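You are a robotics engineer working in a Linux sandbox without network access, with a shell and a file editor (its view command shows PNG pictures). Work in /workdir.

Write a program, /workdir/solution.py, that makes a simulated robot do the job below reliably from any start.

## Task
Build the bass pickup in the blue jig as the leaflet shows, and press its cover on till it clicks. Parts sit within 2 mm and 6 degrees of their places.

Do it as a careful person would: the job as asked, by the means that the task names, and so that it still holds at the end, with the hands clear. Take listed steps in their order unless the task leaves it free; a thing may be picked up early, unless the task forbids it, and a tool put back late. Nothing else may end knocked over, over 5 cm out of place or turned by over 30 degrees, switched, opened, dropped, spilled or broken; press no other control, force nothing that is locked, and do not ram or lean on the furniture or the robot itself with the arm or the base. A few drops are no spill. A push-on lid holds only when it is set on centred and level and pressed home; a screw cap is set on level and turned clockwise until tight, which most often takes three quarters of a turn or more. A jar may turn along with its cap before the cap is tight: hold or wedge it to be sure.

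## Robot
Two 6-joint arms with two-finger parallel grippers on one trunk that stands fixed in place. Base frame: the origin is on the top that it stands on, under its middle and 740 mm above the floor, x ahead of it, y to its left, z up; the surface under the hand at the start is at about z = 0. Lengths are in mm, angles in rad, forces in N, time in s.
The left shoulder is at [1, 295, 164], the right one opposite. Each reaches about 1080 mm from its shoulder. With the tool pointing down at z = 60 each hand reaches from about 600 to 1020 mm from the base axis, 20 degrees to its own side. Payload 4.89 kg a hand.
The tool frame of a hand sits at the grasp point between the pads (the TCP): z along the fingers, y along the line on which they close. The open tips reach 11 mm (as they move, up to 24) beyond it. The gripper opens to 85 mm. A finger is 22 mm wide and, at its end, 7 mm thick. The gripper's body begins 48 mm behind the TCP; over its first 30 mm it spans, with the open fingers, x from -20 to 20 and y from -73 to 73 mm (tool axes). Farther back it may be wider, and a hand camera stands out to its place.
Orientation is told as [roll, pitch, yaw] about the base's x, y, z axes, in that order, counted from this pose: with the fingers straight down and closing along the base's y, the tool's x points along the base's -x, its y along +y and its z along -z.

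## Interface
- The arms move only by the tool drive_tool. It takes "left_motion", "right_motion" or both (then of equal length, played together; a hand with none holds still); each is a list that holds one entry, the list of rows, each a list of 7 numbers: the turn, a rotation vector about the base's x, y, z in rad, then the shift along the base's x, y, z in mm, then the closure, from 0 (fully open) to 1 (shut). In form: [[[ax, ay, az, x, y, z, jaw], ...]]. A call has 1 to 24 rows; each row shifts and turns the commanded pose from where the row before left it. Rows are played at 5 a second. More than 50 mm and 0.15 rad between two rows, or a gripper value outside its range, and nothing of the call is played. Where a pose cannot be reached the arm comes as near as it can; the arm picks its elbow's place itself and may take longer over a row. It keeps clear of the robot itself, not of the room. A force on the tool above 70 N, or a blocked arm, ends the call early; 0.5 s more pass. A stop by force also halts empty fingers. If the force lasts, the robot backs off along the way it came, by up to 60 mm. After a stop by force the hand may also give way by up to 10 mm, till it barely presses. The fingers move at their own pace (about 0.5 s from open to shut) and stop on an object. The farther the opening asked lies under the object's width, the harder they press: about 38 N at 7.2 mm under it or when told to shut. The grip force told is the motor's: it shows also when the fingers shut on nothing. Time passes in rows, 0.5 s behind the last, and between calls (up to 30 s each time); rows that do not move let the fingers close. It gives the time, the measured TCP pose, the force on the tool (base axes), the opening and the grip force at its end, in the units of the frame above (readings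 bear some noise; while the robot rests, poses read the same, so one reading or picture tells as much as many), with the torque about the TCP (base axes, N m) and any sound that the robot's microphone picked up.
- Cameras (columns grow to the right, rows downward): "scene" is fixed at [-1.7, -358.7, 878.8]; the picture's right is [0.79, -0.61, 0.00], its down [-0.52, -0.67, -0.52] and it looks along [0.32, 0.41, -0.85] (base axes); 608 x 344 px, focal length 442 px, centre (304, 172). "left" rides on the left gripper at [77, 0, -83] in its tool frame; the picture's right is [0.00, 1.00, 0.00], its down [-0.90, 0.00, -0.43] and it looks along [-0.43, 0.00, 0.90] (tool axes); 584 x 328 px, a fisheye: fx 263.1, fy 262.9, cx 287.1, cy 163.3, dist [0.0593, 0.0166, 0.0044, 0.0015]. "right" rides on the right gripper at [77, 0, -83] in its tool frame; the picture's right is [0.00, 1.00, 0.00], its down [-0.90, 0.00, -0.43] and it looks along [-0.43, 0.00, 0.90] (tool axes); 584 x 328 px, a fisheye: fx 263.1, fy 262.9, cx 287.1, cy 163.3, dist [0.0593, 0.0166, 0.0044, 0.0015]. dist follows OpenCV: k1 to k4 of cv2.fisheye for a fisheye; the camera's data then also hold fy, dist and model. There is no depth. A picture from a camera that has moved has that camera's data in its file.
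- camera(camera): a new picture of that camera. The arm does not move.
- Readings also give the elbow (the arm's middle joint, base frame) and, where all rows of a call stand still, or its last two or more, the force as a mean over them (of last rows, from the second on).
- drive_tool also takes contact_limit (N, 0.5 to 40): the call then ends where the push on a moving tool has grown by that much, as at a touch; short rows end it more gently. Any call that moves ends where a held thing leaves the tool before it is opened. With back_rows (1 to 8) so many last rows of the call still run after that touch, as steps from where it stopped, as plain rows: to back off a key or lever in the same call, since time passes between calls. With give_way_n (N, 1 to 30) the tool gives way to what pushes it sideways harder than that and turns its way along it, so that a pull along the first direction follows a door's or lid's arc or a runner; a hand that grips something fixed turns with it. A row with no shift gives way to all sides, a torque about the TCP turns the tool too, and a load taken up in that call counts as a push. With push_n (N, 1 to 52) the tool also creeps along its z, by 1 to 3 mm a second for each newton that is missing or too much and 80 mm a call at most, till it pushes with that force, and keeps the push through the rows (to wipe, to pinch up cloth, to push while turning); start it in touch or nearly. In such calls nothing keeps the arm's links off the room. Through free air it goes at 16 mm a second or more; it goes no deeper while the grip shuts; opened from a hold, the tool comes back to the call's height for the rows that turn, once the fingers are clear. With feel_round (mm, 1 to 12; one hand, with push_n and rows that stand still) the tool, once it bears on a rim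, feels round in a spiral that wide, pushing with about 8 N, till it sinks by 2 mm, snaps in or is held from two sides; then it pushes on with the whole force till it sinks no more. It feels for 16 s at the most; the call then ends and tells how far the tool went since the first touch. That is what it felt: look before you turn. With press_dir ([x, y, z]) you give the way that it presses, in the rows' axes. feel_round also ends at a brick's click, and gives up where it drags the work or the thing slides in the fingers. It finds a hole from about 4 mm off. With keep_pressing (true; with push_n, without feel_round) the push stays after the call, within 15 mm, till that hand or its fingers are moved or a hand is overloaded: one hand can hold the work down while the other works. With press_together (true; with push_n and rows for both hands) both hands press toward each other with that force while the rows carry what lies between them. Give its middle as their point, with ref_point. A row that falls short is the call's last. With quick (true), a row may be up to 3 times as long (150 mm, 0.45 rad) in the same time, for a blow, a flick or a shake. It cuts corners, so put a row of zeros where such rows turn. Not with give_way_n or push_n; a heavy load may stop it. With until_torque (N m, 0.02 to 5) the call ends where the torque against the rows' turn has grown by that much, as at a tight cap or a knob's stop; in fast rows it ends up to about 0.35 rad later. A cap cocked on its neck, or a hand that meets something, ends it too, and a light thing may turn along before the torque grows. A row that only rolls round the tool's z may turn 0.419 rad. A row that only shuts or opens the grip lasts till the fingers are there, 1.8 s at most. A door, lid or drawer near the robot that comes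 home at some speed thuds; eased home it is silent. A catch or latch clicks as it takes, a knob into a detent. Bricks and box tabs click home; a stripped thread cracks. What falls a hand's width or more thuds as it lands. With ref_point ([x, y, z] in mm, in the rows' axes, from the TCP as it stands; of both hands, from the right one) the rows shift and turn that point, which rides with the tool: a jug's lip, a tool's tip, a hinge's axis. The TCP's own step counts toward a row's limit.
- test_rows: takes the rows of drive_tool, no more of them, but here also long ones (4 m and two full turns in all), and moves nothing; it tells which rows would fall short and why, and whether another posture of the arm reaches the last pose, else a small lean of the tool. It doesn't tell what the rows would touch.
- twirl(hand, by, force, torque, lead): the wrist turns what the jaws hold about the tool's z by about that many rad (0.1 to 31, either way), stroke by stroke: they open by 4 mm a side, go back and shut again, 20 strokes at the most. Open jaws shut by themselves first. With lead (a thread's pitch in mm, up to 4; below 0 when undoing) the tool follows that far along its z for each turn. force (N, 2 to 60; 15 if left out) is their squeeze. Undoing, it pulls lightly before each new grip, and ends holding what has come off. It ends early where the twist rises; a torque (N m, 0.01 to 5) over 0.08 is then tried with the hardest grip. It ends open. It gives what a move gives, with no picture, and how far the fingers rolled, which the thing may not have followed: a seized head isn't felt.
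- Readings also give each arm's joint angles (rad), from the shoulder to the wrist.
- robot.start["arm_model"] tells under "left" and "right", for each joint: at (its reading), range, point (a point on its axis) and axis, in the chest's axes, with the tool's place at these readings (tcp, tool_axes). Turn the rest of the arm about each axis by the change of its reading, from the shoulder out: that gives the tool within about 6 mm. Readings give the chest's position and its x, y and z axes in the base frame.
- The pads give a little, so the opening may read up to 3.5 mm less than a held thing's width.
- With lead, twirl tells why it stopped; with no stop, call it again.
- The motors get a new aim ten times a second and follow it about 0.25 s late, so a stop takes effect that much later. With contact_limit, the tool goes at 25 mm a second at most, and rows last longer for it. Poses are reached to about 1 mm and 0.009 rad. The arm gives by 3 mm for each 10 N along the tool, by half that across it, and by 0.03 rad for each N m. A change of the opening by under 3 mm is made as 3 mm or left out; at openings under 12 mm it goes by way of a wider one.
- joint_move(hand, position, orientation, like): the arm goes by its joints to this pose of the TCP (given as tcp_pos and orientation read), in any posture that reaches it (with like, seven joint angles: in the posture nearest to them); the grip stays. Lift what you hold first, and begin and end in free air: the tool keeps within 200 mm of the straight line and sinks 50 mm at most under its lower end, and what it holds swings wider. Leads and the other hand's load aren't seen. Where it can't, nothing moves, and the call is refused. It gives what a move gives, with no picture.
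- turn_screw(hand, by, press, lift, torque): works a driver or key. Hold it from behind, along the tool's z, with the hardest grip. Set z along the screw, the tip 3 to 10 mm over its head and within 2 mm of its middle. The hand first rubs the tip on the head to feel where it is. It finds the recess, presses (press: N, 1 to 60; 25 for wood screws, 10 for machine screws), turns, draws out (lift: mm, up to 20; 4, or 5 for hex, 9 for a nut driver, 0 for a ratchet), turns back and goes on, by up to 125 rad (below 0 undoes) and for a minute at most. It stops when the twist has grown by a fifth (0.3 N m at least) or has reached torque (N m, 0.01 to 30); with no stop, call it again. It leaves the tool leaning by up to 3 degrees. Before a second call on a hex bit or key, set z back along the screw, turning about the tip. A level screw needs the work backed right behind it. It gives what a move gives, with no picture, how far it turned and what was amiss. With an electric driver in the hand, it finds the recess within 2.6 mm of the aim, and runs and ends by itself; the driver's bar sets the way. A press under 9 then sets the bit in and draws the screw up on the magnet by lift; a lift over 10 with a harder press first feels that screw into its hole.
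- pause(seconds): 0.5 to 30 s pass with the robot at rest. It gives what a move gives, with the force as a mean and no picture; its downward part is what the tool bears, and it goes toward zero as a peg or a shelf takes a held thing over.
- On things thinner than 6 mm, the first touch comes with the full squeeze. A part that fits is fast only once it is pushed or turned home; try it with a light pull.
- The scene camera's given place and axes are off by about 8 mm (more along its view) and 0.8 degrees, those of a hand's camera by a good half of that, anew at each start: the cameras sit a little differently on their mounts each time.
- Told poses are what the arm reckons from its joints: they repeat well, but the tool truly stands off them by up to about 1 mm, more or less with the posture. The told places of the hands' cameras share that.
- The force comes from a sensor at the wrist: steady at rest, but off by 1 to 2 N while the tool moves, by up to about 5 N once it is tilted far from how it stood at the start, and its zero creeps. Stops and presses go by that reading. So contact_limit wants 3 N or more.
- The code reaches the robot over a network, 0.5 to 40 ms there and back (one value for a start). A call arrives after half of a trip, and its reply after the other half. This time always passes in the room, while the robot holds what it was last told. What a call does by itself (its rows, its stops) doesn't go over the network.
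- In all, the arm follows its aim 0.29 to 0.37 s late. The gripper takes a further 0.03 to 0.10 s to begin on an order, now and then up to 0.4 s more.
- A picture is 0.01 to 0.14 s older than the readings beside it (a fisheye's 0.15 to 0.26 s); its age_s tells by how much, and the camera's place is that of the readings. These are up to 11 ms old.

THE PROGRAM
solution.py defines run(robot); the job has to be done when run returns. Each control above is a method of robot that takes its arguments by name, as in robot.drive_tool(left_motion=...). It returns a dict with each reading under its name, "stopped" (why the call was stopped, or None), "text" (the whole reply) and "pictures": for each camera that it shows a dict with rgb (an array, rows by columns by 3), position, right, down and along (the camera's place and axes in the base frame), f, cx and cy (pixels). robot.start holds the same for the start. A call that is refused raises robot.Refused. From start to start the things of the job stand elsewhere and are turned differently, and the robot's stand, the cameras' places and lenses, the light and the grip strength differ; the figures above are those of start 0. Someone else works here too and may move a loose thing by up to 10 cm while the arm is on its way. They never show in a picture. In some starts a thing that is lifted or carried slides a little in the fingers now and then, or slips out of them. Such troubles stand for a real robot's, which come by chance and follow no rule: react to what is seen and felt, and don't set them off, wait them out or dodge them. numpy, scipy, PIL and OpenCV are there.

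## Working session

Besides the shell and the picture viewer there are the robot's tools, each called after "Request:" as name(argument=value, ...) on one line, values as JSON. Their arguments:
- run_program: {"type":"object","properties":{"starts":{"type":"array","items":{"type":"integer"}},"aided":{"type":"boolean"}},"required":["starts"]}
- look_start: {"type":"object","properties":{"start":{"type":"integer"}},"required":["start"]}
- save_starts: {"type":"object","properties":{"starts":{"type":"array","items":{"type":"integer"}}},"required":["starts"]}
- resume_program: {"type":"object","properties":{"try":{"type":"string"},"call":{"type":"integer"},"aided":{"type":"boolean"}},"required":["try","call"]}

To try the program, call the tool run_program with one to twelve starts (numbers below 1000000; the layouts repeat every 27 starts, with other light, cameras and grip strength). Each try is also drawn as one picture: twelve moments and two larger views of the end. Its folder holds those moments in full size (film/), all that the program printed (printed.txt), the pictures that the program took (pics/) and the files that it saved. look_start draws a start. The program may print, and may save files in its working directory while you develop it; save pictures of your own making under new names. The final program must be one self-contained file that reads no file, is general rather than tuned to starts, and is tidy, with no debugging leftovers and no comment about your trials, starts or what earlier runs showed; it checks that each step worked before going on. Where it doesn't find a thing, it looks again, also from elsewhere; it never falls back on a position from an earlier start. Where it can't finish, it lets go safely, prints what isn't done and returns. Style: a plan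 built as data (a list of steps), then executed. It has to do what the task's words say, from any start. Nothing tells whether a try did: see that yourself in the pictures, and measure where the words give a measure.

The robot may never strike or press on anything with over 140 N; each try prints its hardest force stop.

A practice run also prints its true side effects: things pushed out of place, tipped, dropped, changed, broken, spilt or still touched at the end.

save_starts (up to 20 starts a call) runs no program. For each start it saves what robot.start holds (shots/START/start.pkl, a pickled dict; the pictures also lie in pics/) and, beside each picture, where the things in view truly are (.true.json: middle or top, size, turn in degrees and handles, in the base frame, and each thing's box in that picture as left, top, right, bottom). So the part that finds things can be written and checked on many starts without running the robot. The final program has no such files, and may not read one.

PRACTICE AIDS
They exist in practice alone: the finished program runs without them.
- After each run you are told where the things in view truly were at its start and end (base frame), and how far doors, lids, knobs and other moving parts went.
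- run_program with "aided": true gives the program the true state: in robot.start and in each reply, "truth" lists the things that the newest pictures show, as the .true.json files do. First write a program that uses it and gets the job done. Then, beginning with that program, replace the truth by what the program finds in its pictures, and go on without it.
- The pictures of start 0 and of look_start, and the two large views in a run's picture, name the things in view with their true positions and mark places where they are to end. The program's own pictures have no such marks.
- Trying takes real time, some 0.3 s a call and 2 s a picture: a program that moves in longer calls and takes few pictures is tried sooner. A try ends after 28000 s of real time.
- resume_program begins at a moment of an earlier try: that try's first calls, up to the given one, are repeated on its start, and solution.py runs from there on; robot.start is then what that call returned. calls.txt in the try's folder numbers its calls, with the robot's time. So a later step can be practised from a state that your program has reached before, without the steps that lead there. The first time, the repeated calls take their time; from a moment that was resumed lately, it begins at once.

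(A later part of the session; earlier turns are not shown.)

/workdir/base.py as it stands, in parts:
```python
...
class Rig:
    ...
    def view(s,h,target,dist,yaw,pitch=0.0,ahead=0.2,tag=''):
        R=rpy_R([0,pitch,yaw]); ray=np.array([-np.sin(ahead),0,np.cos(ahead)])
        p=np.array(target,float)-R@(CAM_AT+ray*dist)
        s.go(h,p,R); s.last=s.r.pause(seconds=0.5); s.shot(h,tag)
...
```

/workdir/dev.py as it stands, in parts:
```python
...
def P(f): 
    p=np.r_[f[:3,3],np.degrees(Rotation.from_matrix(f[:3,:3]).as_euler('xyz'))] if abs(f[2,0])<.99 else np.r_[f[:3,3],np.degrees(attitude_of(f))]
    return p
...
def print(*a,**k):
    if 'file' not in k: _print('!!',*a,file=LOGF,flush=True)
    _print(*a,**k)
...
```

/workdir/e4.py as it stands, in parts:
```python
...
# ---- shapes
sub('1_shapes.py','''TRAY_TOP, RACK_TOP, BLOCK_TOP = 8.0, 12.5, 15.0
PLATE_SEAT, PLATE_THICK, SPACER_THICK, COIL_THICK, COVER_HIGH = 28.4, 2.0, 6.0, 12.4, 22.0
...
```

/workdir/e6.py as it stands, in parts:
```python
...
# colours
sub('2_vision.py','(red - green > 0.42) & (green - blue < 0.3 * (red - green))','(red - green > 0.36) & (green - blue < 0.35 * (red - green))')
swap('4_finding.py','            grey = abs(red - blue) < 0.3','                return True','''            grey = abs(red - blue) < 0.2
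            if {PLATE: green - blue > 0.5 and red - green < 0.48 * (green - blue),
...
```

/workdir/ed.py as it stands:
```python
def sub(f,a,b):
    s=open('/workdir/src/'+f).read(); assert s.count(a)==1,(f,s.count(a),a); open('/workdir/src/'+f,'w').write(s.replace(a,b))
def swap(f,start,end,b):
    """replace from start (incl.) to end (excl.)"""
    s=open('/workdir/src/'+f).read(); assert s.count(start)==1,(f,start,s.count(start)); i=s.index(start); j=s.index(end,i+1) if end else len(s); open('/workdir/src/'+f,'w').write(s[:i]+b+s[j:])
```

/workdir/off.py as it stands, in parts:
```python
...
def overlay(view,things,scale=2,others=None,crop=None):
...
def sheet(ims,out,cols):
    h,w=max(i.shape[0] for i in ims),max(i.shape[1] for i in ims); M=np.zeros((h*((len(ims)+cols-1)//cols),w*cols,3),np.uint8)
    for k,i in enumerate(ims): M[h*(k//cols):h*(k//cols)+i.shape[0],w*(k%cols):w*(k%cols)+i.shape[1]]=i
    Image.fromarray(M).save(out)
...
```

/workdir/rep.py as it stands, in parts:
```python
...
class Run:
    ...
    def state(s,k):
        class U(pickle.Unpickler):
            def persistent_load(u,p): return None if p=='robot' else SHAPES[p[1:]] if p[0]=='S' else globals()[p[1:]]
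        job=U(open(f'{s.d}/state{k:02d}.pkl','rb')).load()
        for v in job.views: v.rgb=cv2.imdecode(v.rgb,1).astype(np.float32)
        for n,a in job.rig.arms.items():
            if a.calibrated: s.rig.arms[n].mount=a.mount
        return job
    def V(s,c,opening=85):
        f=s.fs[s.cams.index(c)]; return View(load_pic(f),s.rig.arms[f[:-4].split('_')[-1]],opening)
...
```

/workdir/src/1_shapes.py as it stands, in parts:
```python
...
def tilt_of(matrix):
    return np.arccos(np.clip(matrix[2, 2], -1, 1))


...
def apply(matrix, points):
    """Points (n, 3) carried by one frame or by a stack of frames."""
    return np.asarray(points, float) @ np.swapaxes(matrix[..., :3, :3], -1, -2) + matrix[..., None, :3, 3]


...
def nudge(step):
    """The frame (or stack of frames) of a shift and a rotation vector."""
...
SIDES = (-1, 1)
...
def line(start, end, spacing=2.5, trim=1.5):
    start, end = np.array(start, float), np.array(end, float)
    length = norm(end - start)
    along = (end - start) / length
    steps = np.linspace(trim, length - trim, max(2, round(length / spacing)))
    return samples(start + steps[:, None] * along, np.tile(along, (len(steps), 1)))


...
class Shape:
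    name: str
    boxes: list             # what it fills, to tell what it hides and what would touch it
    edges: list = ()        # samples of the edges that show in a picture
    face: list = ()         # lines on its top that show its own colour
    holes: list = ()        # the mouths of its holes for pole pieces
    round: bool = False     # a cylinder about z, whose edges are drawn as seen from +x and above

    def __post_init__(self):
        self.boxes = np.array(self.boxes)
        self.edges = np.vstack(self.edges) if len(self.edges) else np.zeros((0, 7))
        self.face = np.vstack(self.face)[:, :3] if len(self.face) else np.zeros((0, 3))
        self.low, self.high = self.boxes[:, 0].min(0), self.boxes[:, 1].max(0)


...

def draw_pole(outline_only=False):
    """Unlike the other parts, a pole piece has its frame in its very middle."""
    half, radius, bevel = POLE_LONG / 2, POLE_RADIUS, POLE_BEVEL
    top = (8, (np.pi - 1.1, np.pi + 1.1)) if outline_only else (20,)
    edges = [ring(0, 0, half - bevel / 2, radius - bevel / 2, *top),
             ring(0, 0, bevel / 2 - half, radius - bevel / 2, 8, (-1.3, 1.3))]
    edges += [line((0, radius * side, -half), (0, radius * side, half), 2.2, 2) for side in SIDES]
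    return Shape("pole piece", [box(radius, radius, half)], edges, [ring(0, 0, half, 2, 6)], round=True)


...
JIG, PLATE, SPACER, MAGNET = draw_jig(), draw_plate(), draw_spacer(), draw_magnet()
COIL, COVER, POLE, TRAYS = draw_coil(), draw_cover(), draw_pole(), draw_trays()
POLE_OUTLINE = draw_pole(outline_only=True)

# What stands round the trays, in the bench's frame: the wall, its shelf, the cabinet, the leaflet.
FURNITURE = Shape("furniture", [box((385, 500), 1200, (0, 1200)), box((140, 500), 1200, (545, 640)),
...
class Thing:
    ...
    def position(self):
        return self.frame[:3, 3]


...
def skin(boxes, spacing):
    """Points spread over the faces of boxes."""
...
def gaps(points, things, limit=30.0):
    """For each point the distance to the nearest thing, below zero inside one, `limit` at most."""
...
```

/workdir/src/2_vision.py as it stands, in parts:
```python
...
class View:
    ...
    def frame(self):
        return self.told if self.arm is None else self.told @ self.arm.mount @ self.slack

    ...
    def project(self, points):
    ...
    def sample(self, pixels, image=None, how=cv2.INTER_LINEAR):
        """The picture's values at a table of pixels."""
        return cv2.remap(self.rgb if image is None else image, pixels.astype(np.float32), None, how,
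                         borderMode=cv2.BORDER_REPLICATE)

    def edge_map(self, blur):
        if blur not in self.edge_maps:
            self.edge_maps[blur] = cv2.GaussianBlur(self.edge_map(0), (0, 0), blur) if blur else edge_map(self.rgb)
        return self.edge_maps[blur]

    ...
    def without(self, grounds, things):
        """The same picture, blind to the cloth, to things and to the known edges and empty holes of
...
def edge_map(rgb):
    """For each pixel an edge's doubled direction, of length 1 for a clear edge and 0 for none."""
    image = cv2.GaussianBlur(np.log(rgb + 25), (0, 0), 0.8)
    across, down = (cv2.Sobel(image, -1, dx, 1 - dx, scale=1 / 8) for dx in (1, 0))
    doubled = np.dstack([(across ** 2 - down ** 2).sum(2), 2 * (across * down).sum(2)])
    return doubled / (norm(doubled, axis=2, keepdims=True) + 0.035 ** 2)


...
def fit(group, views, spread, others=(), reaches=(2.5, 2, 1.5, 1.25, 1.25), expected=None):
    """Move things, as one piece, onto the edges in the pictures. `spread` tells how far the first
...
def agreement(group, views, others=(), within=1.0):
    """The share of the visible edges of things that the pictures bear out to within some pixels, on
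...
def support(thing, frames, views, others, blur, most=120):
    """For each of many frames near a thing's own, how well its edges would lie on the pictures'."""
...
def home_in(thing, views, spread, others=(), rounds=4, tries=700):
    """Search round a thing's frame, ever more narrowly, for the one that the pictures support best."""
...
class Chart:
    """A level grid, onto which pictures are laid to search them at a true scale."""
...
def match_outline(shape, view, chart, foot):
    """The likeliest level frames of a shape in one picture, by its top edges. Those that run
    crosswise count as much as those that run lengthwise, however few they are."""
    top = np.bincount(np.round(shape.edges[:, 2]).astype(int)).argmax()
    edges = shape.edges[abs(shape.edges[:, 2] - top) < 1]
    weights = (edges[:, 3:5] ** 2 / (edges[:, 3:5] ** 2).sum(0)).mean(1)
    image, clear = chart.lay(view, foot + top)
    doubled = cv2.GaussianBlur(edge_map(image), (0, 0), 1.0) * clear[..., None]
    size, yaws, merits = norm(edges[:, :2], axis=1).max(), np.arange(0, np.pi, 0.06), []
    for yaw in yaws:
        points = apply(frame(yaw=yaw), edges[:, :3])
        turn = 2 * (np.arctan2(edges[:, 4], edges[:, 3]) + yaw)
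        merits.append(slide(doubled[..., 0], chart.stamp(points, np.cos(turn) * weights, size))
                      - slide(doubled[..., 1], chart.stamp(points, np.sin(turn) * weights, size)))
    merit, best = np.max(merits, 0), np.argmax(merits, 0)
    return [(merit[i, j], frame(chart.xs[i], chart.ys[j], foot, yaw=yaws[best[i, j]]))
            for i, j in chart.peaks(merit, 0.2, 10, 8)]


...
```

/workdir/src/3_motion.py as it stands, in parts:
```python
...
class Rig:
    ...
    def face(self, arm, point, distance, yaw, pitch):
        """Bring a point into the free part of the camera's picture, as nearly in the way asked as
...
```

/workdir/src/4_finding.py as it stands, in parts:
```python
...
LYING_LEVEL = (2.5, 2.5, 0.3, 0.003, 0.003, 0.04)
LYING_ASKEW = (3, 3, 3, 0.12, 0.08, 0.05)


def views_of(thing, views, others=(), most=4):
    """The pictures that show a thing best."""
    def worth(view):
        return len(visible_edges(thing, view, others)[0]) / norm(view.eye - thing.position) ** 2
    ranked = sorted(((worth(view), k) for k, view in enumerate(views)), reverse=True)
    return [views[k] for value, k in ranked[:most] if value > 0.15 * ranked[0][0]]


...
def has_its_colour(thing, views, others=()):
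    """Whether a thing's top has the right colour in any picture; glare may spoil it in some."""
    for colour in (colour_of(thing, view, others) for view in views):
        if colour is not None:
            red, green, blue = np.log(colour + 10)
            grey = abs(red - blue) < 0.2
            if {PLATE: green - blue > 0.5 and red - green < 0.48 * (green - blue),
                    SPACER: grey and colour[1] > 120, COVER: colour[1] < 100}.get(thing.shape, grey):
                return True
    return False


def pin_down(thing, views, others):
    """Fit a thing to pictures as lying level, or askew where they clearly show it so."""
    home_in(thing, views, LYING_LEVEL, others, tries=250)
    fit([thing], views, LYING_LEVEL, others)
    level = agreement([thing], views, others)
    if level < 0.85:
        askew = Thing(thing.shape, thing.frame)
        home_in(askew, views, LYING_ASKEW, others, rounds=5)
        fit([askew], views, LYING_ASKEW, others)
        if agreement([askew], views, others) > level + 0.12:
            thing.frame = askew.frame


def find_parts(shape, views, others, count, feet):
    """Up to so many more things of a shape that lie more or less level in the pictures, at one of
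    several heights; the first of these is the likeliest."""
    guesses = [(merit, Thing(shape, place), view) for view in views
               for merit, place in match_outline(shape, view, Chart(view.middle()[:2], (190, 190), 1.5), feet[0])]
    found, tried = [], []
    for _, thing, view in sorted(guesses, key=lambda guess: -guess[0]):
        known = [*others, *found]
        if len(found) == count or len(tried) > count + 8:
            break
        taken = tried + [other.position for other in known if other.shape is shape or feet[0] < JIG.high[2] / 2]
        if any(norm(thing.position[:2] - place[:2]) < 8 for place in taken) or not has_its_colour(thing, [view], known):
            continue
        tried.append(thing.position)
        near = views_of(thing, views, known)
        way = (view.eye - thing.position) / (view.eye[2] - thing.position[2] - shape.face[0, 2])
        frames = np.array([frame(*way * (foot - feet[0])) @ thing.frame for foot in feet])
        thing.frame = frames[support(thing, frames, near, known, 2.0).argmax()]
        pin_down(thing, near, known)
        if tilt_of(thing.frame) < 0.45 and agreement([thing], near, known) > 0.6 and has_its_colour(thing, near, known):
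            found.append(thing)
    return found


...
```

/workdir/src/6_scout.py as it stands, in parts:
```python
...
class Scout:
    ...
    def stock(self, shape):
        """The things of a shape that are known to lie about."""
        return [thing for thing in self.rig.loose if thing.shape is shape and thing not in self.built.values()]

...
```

View /workdir/v/a.png

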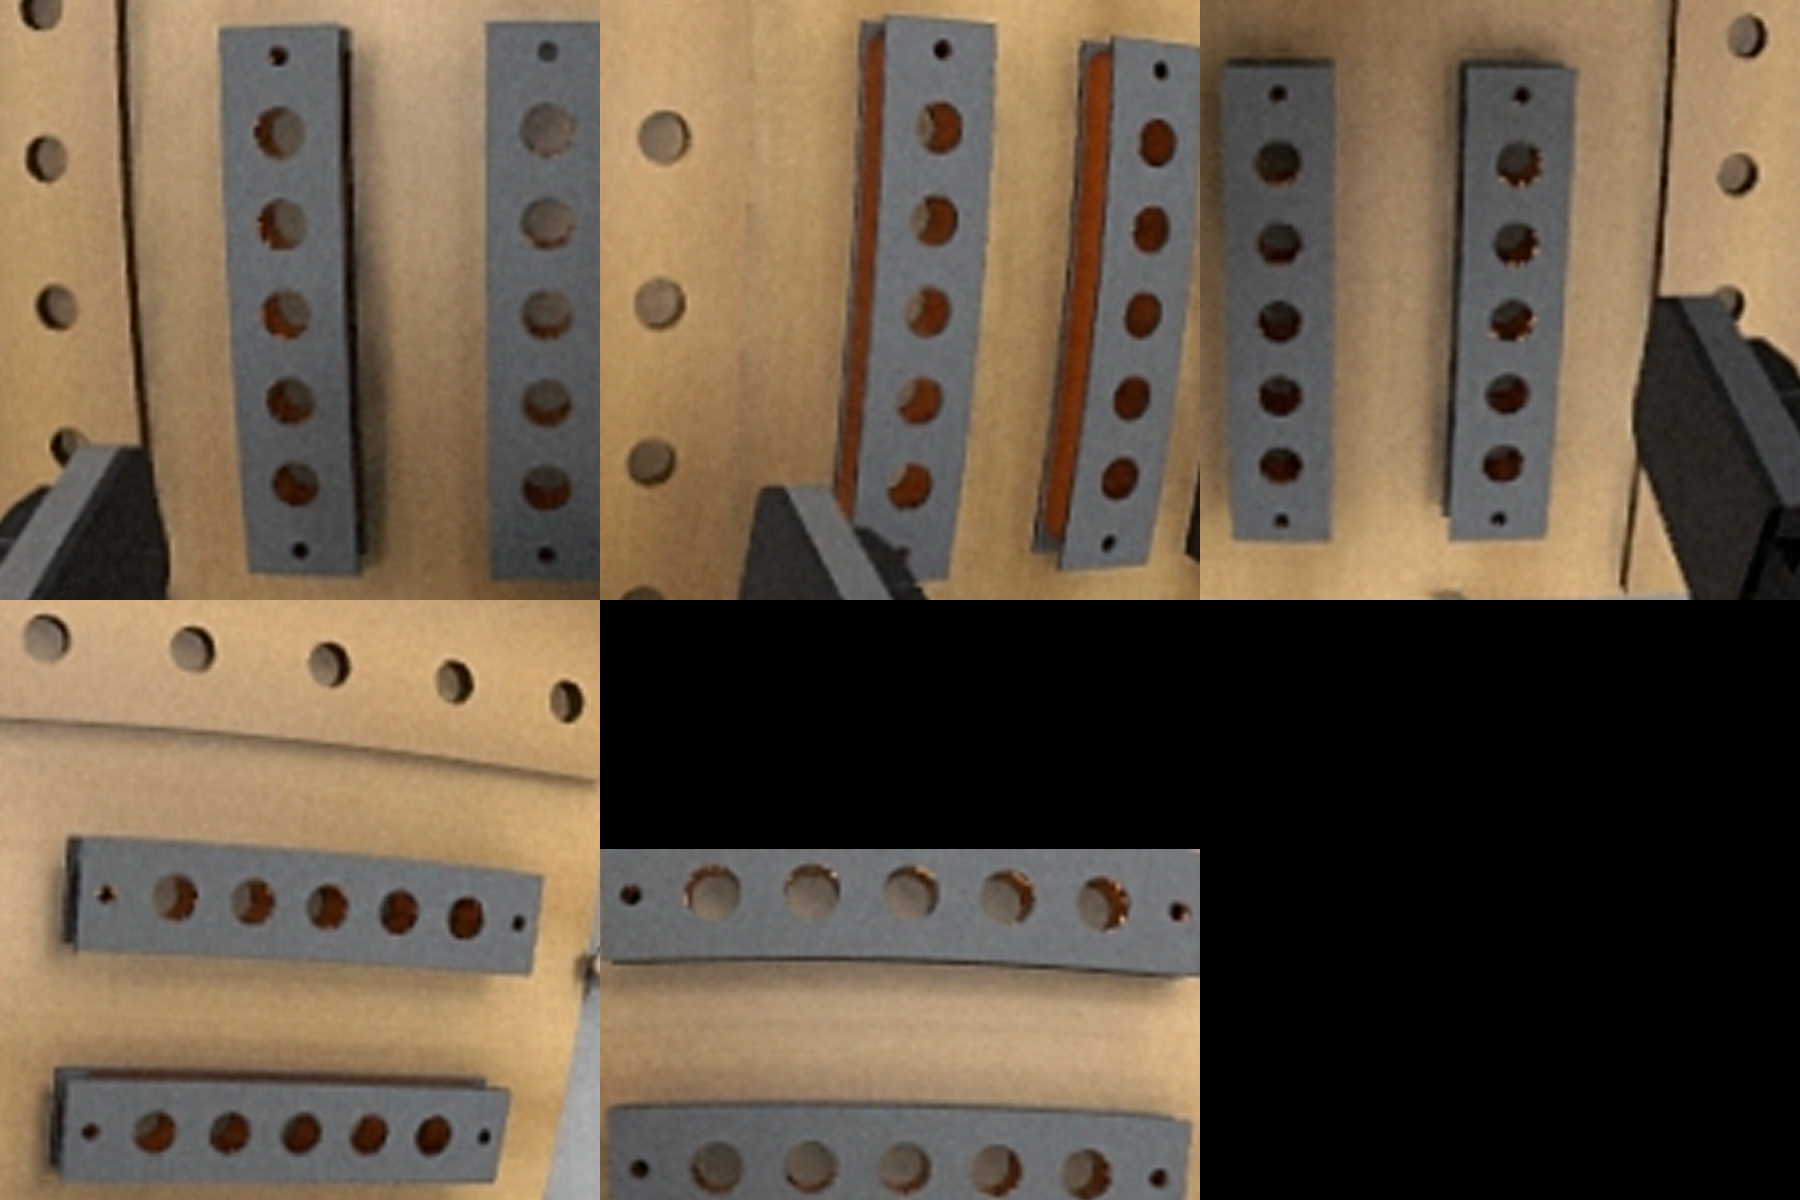

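```bash
cd /workdir && cat > e9.py <<'EOF'
from ed import *
sub('1_shapes.py','''edges are drawn as seen from +x and above
''','''edges are drawn as seen from +x and above
    kind: object = None     # the usual drawing of the same part
''')
sub('1_shapes.py','        self.boxes = np.array(self.boxes)\n','        self.boxes, self.kind = np.array(self.boxes), self.kind or self\n')
sub('1_shapes.py','def draw_pole(','''def draw_tumbled(shape):
    """A flat part with the edges that show when it leans or stands on its side."""
    edges, (x, y, top) = [shape.edges], shape.high
    if shape in (MAGNET, COIL):
        edges.append(shape.edges * [1, 1, -1, 1, 1, 1, 1] + [0, 0, top, 0, 0, 0, 0])
    if shape in (MAGNET, SPACER, COVER):
        edges += [line((x * end, y * side, 0), (x * end, y * side, top), 1.5, 1) for end in SIDES for side in SIDES]
    return Shape(shape.name, shape.boxes, edges, [shape.face], kind=shape)


def draw_pole(''')
sub('1_shapes.py','POLE_OUTLINE = draw_pole(outline_only=True)\n','POLE_OUTLINE = draw_pole(outline_only=True)\nTUMBLED = {shape: draw_tumbled(shape) for shape in (PLATE, SPACER, MAGNET, COIL, COVER)}\n')
sub('2_vision.py','''    doubled = cv2.GaussianBlur(edge_map(image), (0, 0), 1.0) * clear[..., None]
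''','''    clear = clear & view.sample(view.project(chart.points(foot + top)), view.edge_map(0)).any(2)
    doubled = cv2.GaussianBlur(edge_map(image) * clear[..., None], (0, 0), 1.0)
''')
sub('4_finding.py','''        if tilt_of(thing.frame) < 0.45 and agreement([thing], near, known) > 0.6 and has_its_colour(thing, near, known):
            found.append(thing)
    return found
''','''        if (tilt_of(thing.frame) < 0.45 and has_room(thing, others)
                and agreement([thing], near, known) > 0.6 and has_its_colour(thing, near, known)):
            found.append(thing)
    return found


def find_tumbled(shape, views, grounds, things):
    """A list of one flat part that leans or stands on its side, or of none. Only those edges count
    that nothing known accounts for."""
    views = [view.without(grounds, things) for view in views]
    guesses = [(merit, place, view.eye) for view in views
               for merit, place in match_outline(shape, view, Chart(view.middle()[:2], (190, 190), 1.5), 12.0)]
    middle, top = frame(z=shape.face[0, 2] / 2), shape.face[0, 2] / 2 + 12
    steps = nudge(np.random.default_rng(0).normal(size=(500, 6)) * [4, 3, 0, 0, 0, 0.04])
    found, tried = [], []
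    for _, place, eye in sorted(guesses, key=lambda guess: -guess[0]):
        if len(tried) == 5 or any(norm(place[:3, 3] - other) < 8 for other in tried):
            continue
        tried.append(place[:3, 3])
        places = place @ middle @ steps
        places[:, :3, 3] += np.linspace(-12, 45, len(steps))[:, None] * (eye - place[:3, 3]) / (eye[2] - top)
        near, starts = views_of(Thing(shape, place), views, things), []
        for roll, pitch in itertools.product(np.arange(-3, 5) * np.pi / 8, (0, -0.25, 0.25)):
            frames = places @ frame(roll=roll, pitch=pitch) @ inv(middle)
            merits = support(Thing(TUMBLED[shape], frames[len(frames) // 2]), frames, near, [], 2.0, most=60)
            starts.append((merits.max(), Thing(TUMBLED[shape], frames[merits.argmax()])))
        for _, thing in sorted(starts, key=lambda start: -start[0])[:4]:
            home_in(thing, near, LYING_TUMBLED, things, rounds=6)
            fit([thing], near, LYING_TUMBLED, things)
            if has_room(thing, things):
                found.append((agreement([thing], near, things), thing))
    LAST[:] = sorted(found, key=lambda item: -item[0])
    return [thing for merit, thing in sorted(found, key=lambda item: -item[0])[:1] if merit > 0.5]
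''')
sub('4_finding.py','def pin_down(thing','''def has_room(thing, others):
    """Whether a thing neither sticks in the bench nor in anything large."""
    points = apply(thing.frame, skin(thing.shape.boxes, 6))
    return min(points[:, 2].min(), gaps(points, [other for other in others if other.shape is not POLE]).min()) > -3


def pin_down(thing''')
sub('4_finding.py','LYING_ASKEW = (3, 3, 3, 0.12, 0.08, 0.05)\n','LYING_ASKEW = (3, 3, 3, 0.12, 0.08, 0.05)\nLYING_TUMBLED = (3, 3, 3, 0.2, 0.12, 0.05)\nLAST=[]\n')
sub('4_finding.py','COVER: colour[1] < 100}.get(thing.shape, grey)','COVER: colour[1] < 100}.get(thing.shape.kind, grey)')
EOF
python e9.py; cat > t55.py <<'EOF'
from rep import *
def case(run,k,shape,calls,drop=None):
    R=Run(run); job=R.state(k); V=[R.V(c) for c in calls]
    for t in job.stock(shape)[:1] if drop is None else [job.stock(shape)[drop]]: job.rig.loose.remove(t)
    things=[t for t in job.rig.loose+job.rig.body+[job.rig.leaflet] if t.shape.name!='cloth']
    grounds=[job.rig.bench]+[t for t in job.built.values() if t.shape is not POLE]
    t0=time.time(); f=find_parts(shape,V,things,1,[14.5,8,0]); print('plain',[P(x.frame) for x in f])
    f=find_tumbled(shape,V,grounds,things); print(run,round(time.time()-t0,1))
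    for m,t in LAST[:5]: print('   ',round(m,2),P(t.frame))
    return [overlay(v,[LAST[0][1]],4,crop=(LAST[0][1].position,72)) for v in V[:3]]
ims=case('016_start64',4,MAGNET,(189,192,196))
R=Run('018_start105'); j=R.state(5); print([P(t.frame) for t in j.stock(COIL)])
ims+=case('018_start105',5,COIL,(261,264,268),int(np.argmin([t.position[0] for t in j.stock(COIL)])))
sheet(ims,'v/a.png',3)
EOF
python t55.py
```

```text
plain []
016_start64 8.0
    0.78 [271.64 340.12  13.13 -87.74  -0.65  89.77]
    0.78 [265.55 340.27  13.27  92.19  -1.32  89.77]
    0.32 [264.88 337.38   5.27   4.13   1.08  97.41]
    0.05 [340.9  337.72   5.68  43.87  -0.16  88.06]
    0.03 [337.27 337.54   4.75  43.05   3.79  90.48]
[array([355.33, -70.34,   7.06,  -0.2 ,   0.12,  89.82]), array([303.25, -70.27,   7.21,  -0.28,   0.22,  89.91])]
plain [array([312.97,  35.55,   6.76,   0.17,   0.28,  52.26])]
018_start105 8.4
    0.84 [313.86  34.36   6.04  -5.15   4.82  50.81]
    0.84 [314.01  34.23   6.03  -5.96   4.83  50.8 ]
    0.82 [313.77  34.43   6.06  -4.72   4.84  50.81]
    0.45 [286.15  37.37  41.84  63.29 -22.96  64.14]
    0.43 [303.41  20.53   7.4   -8.04   2.26  51.37]
```

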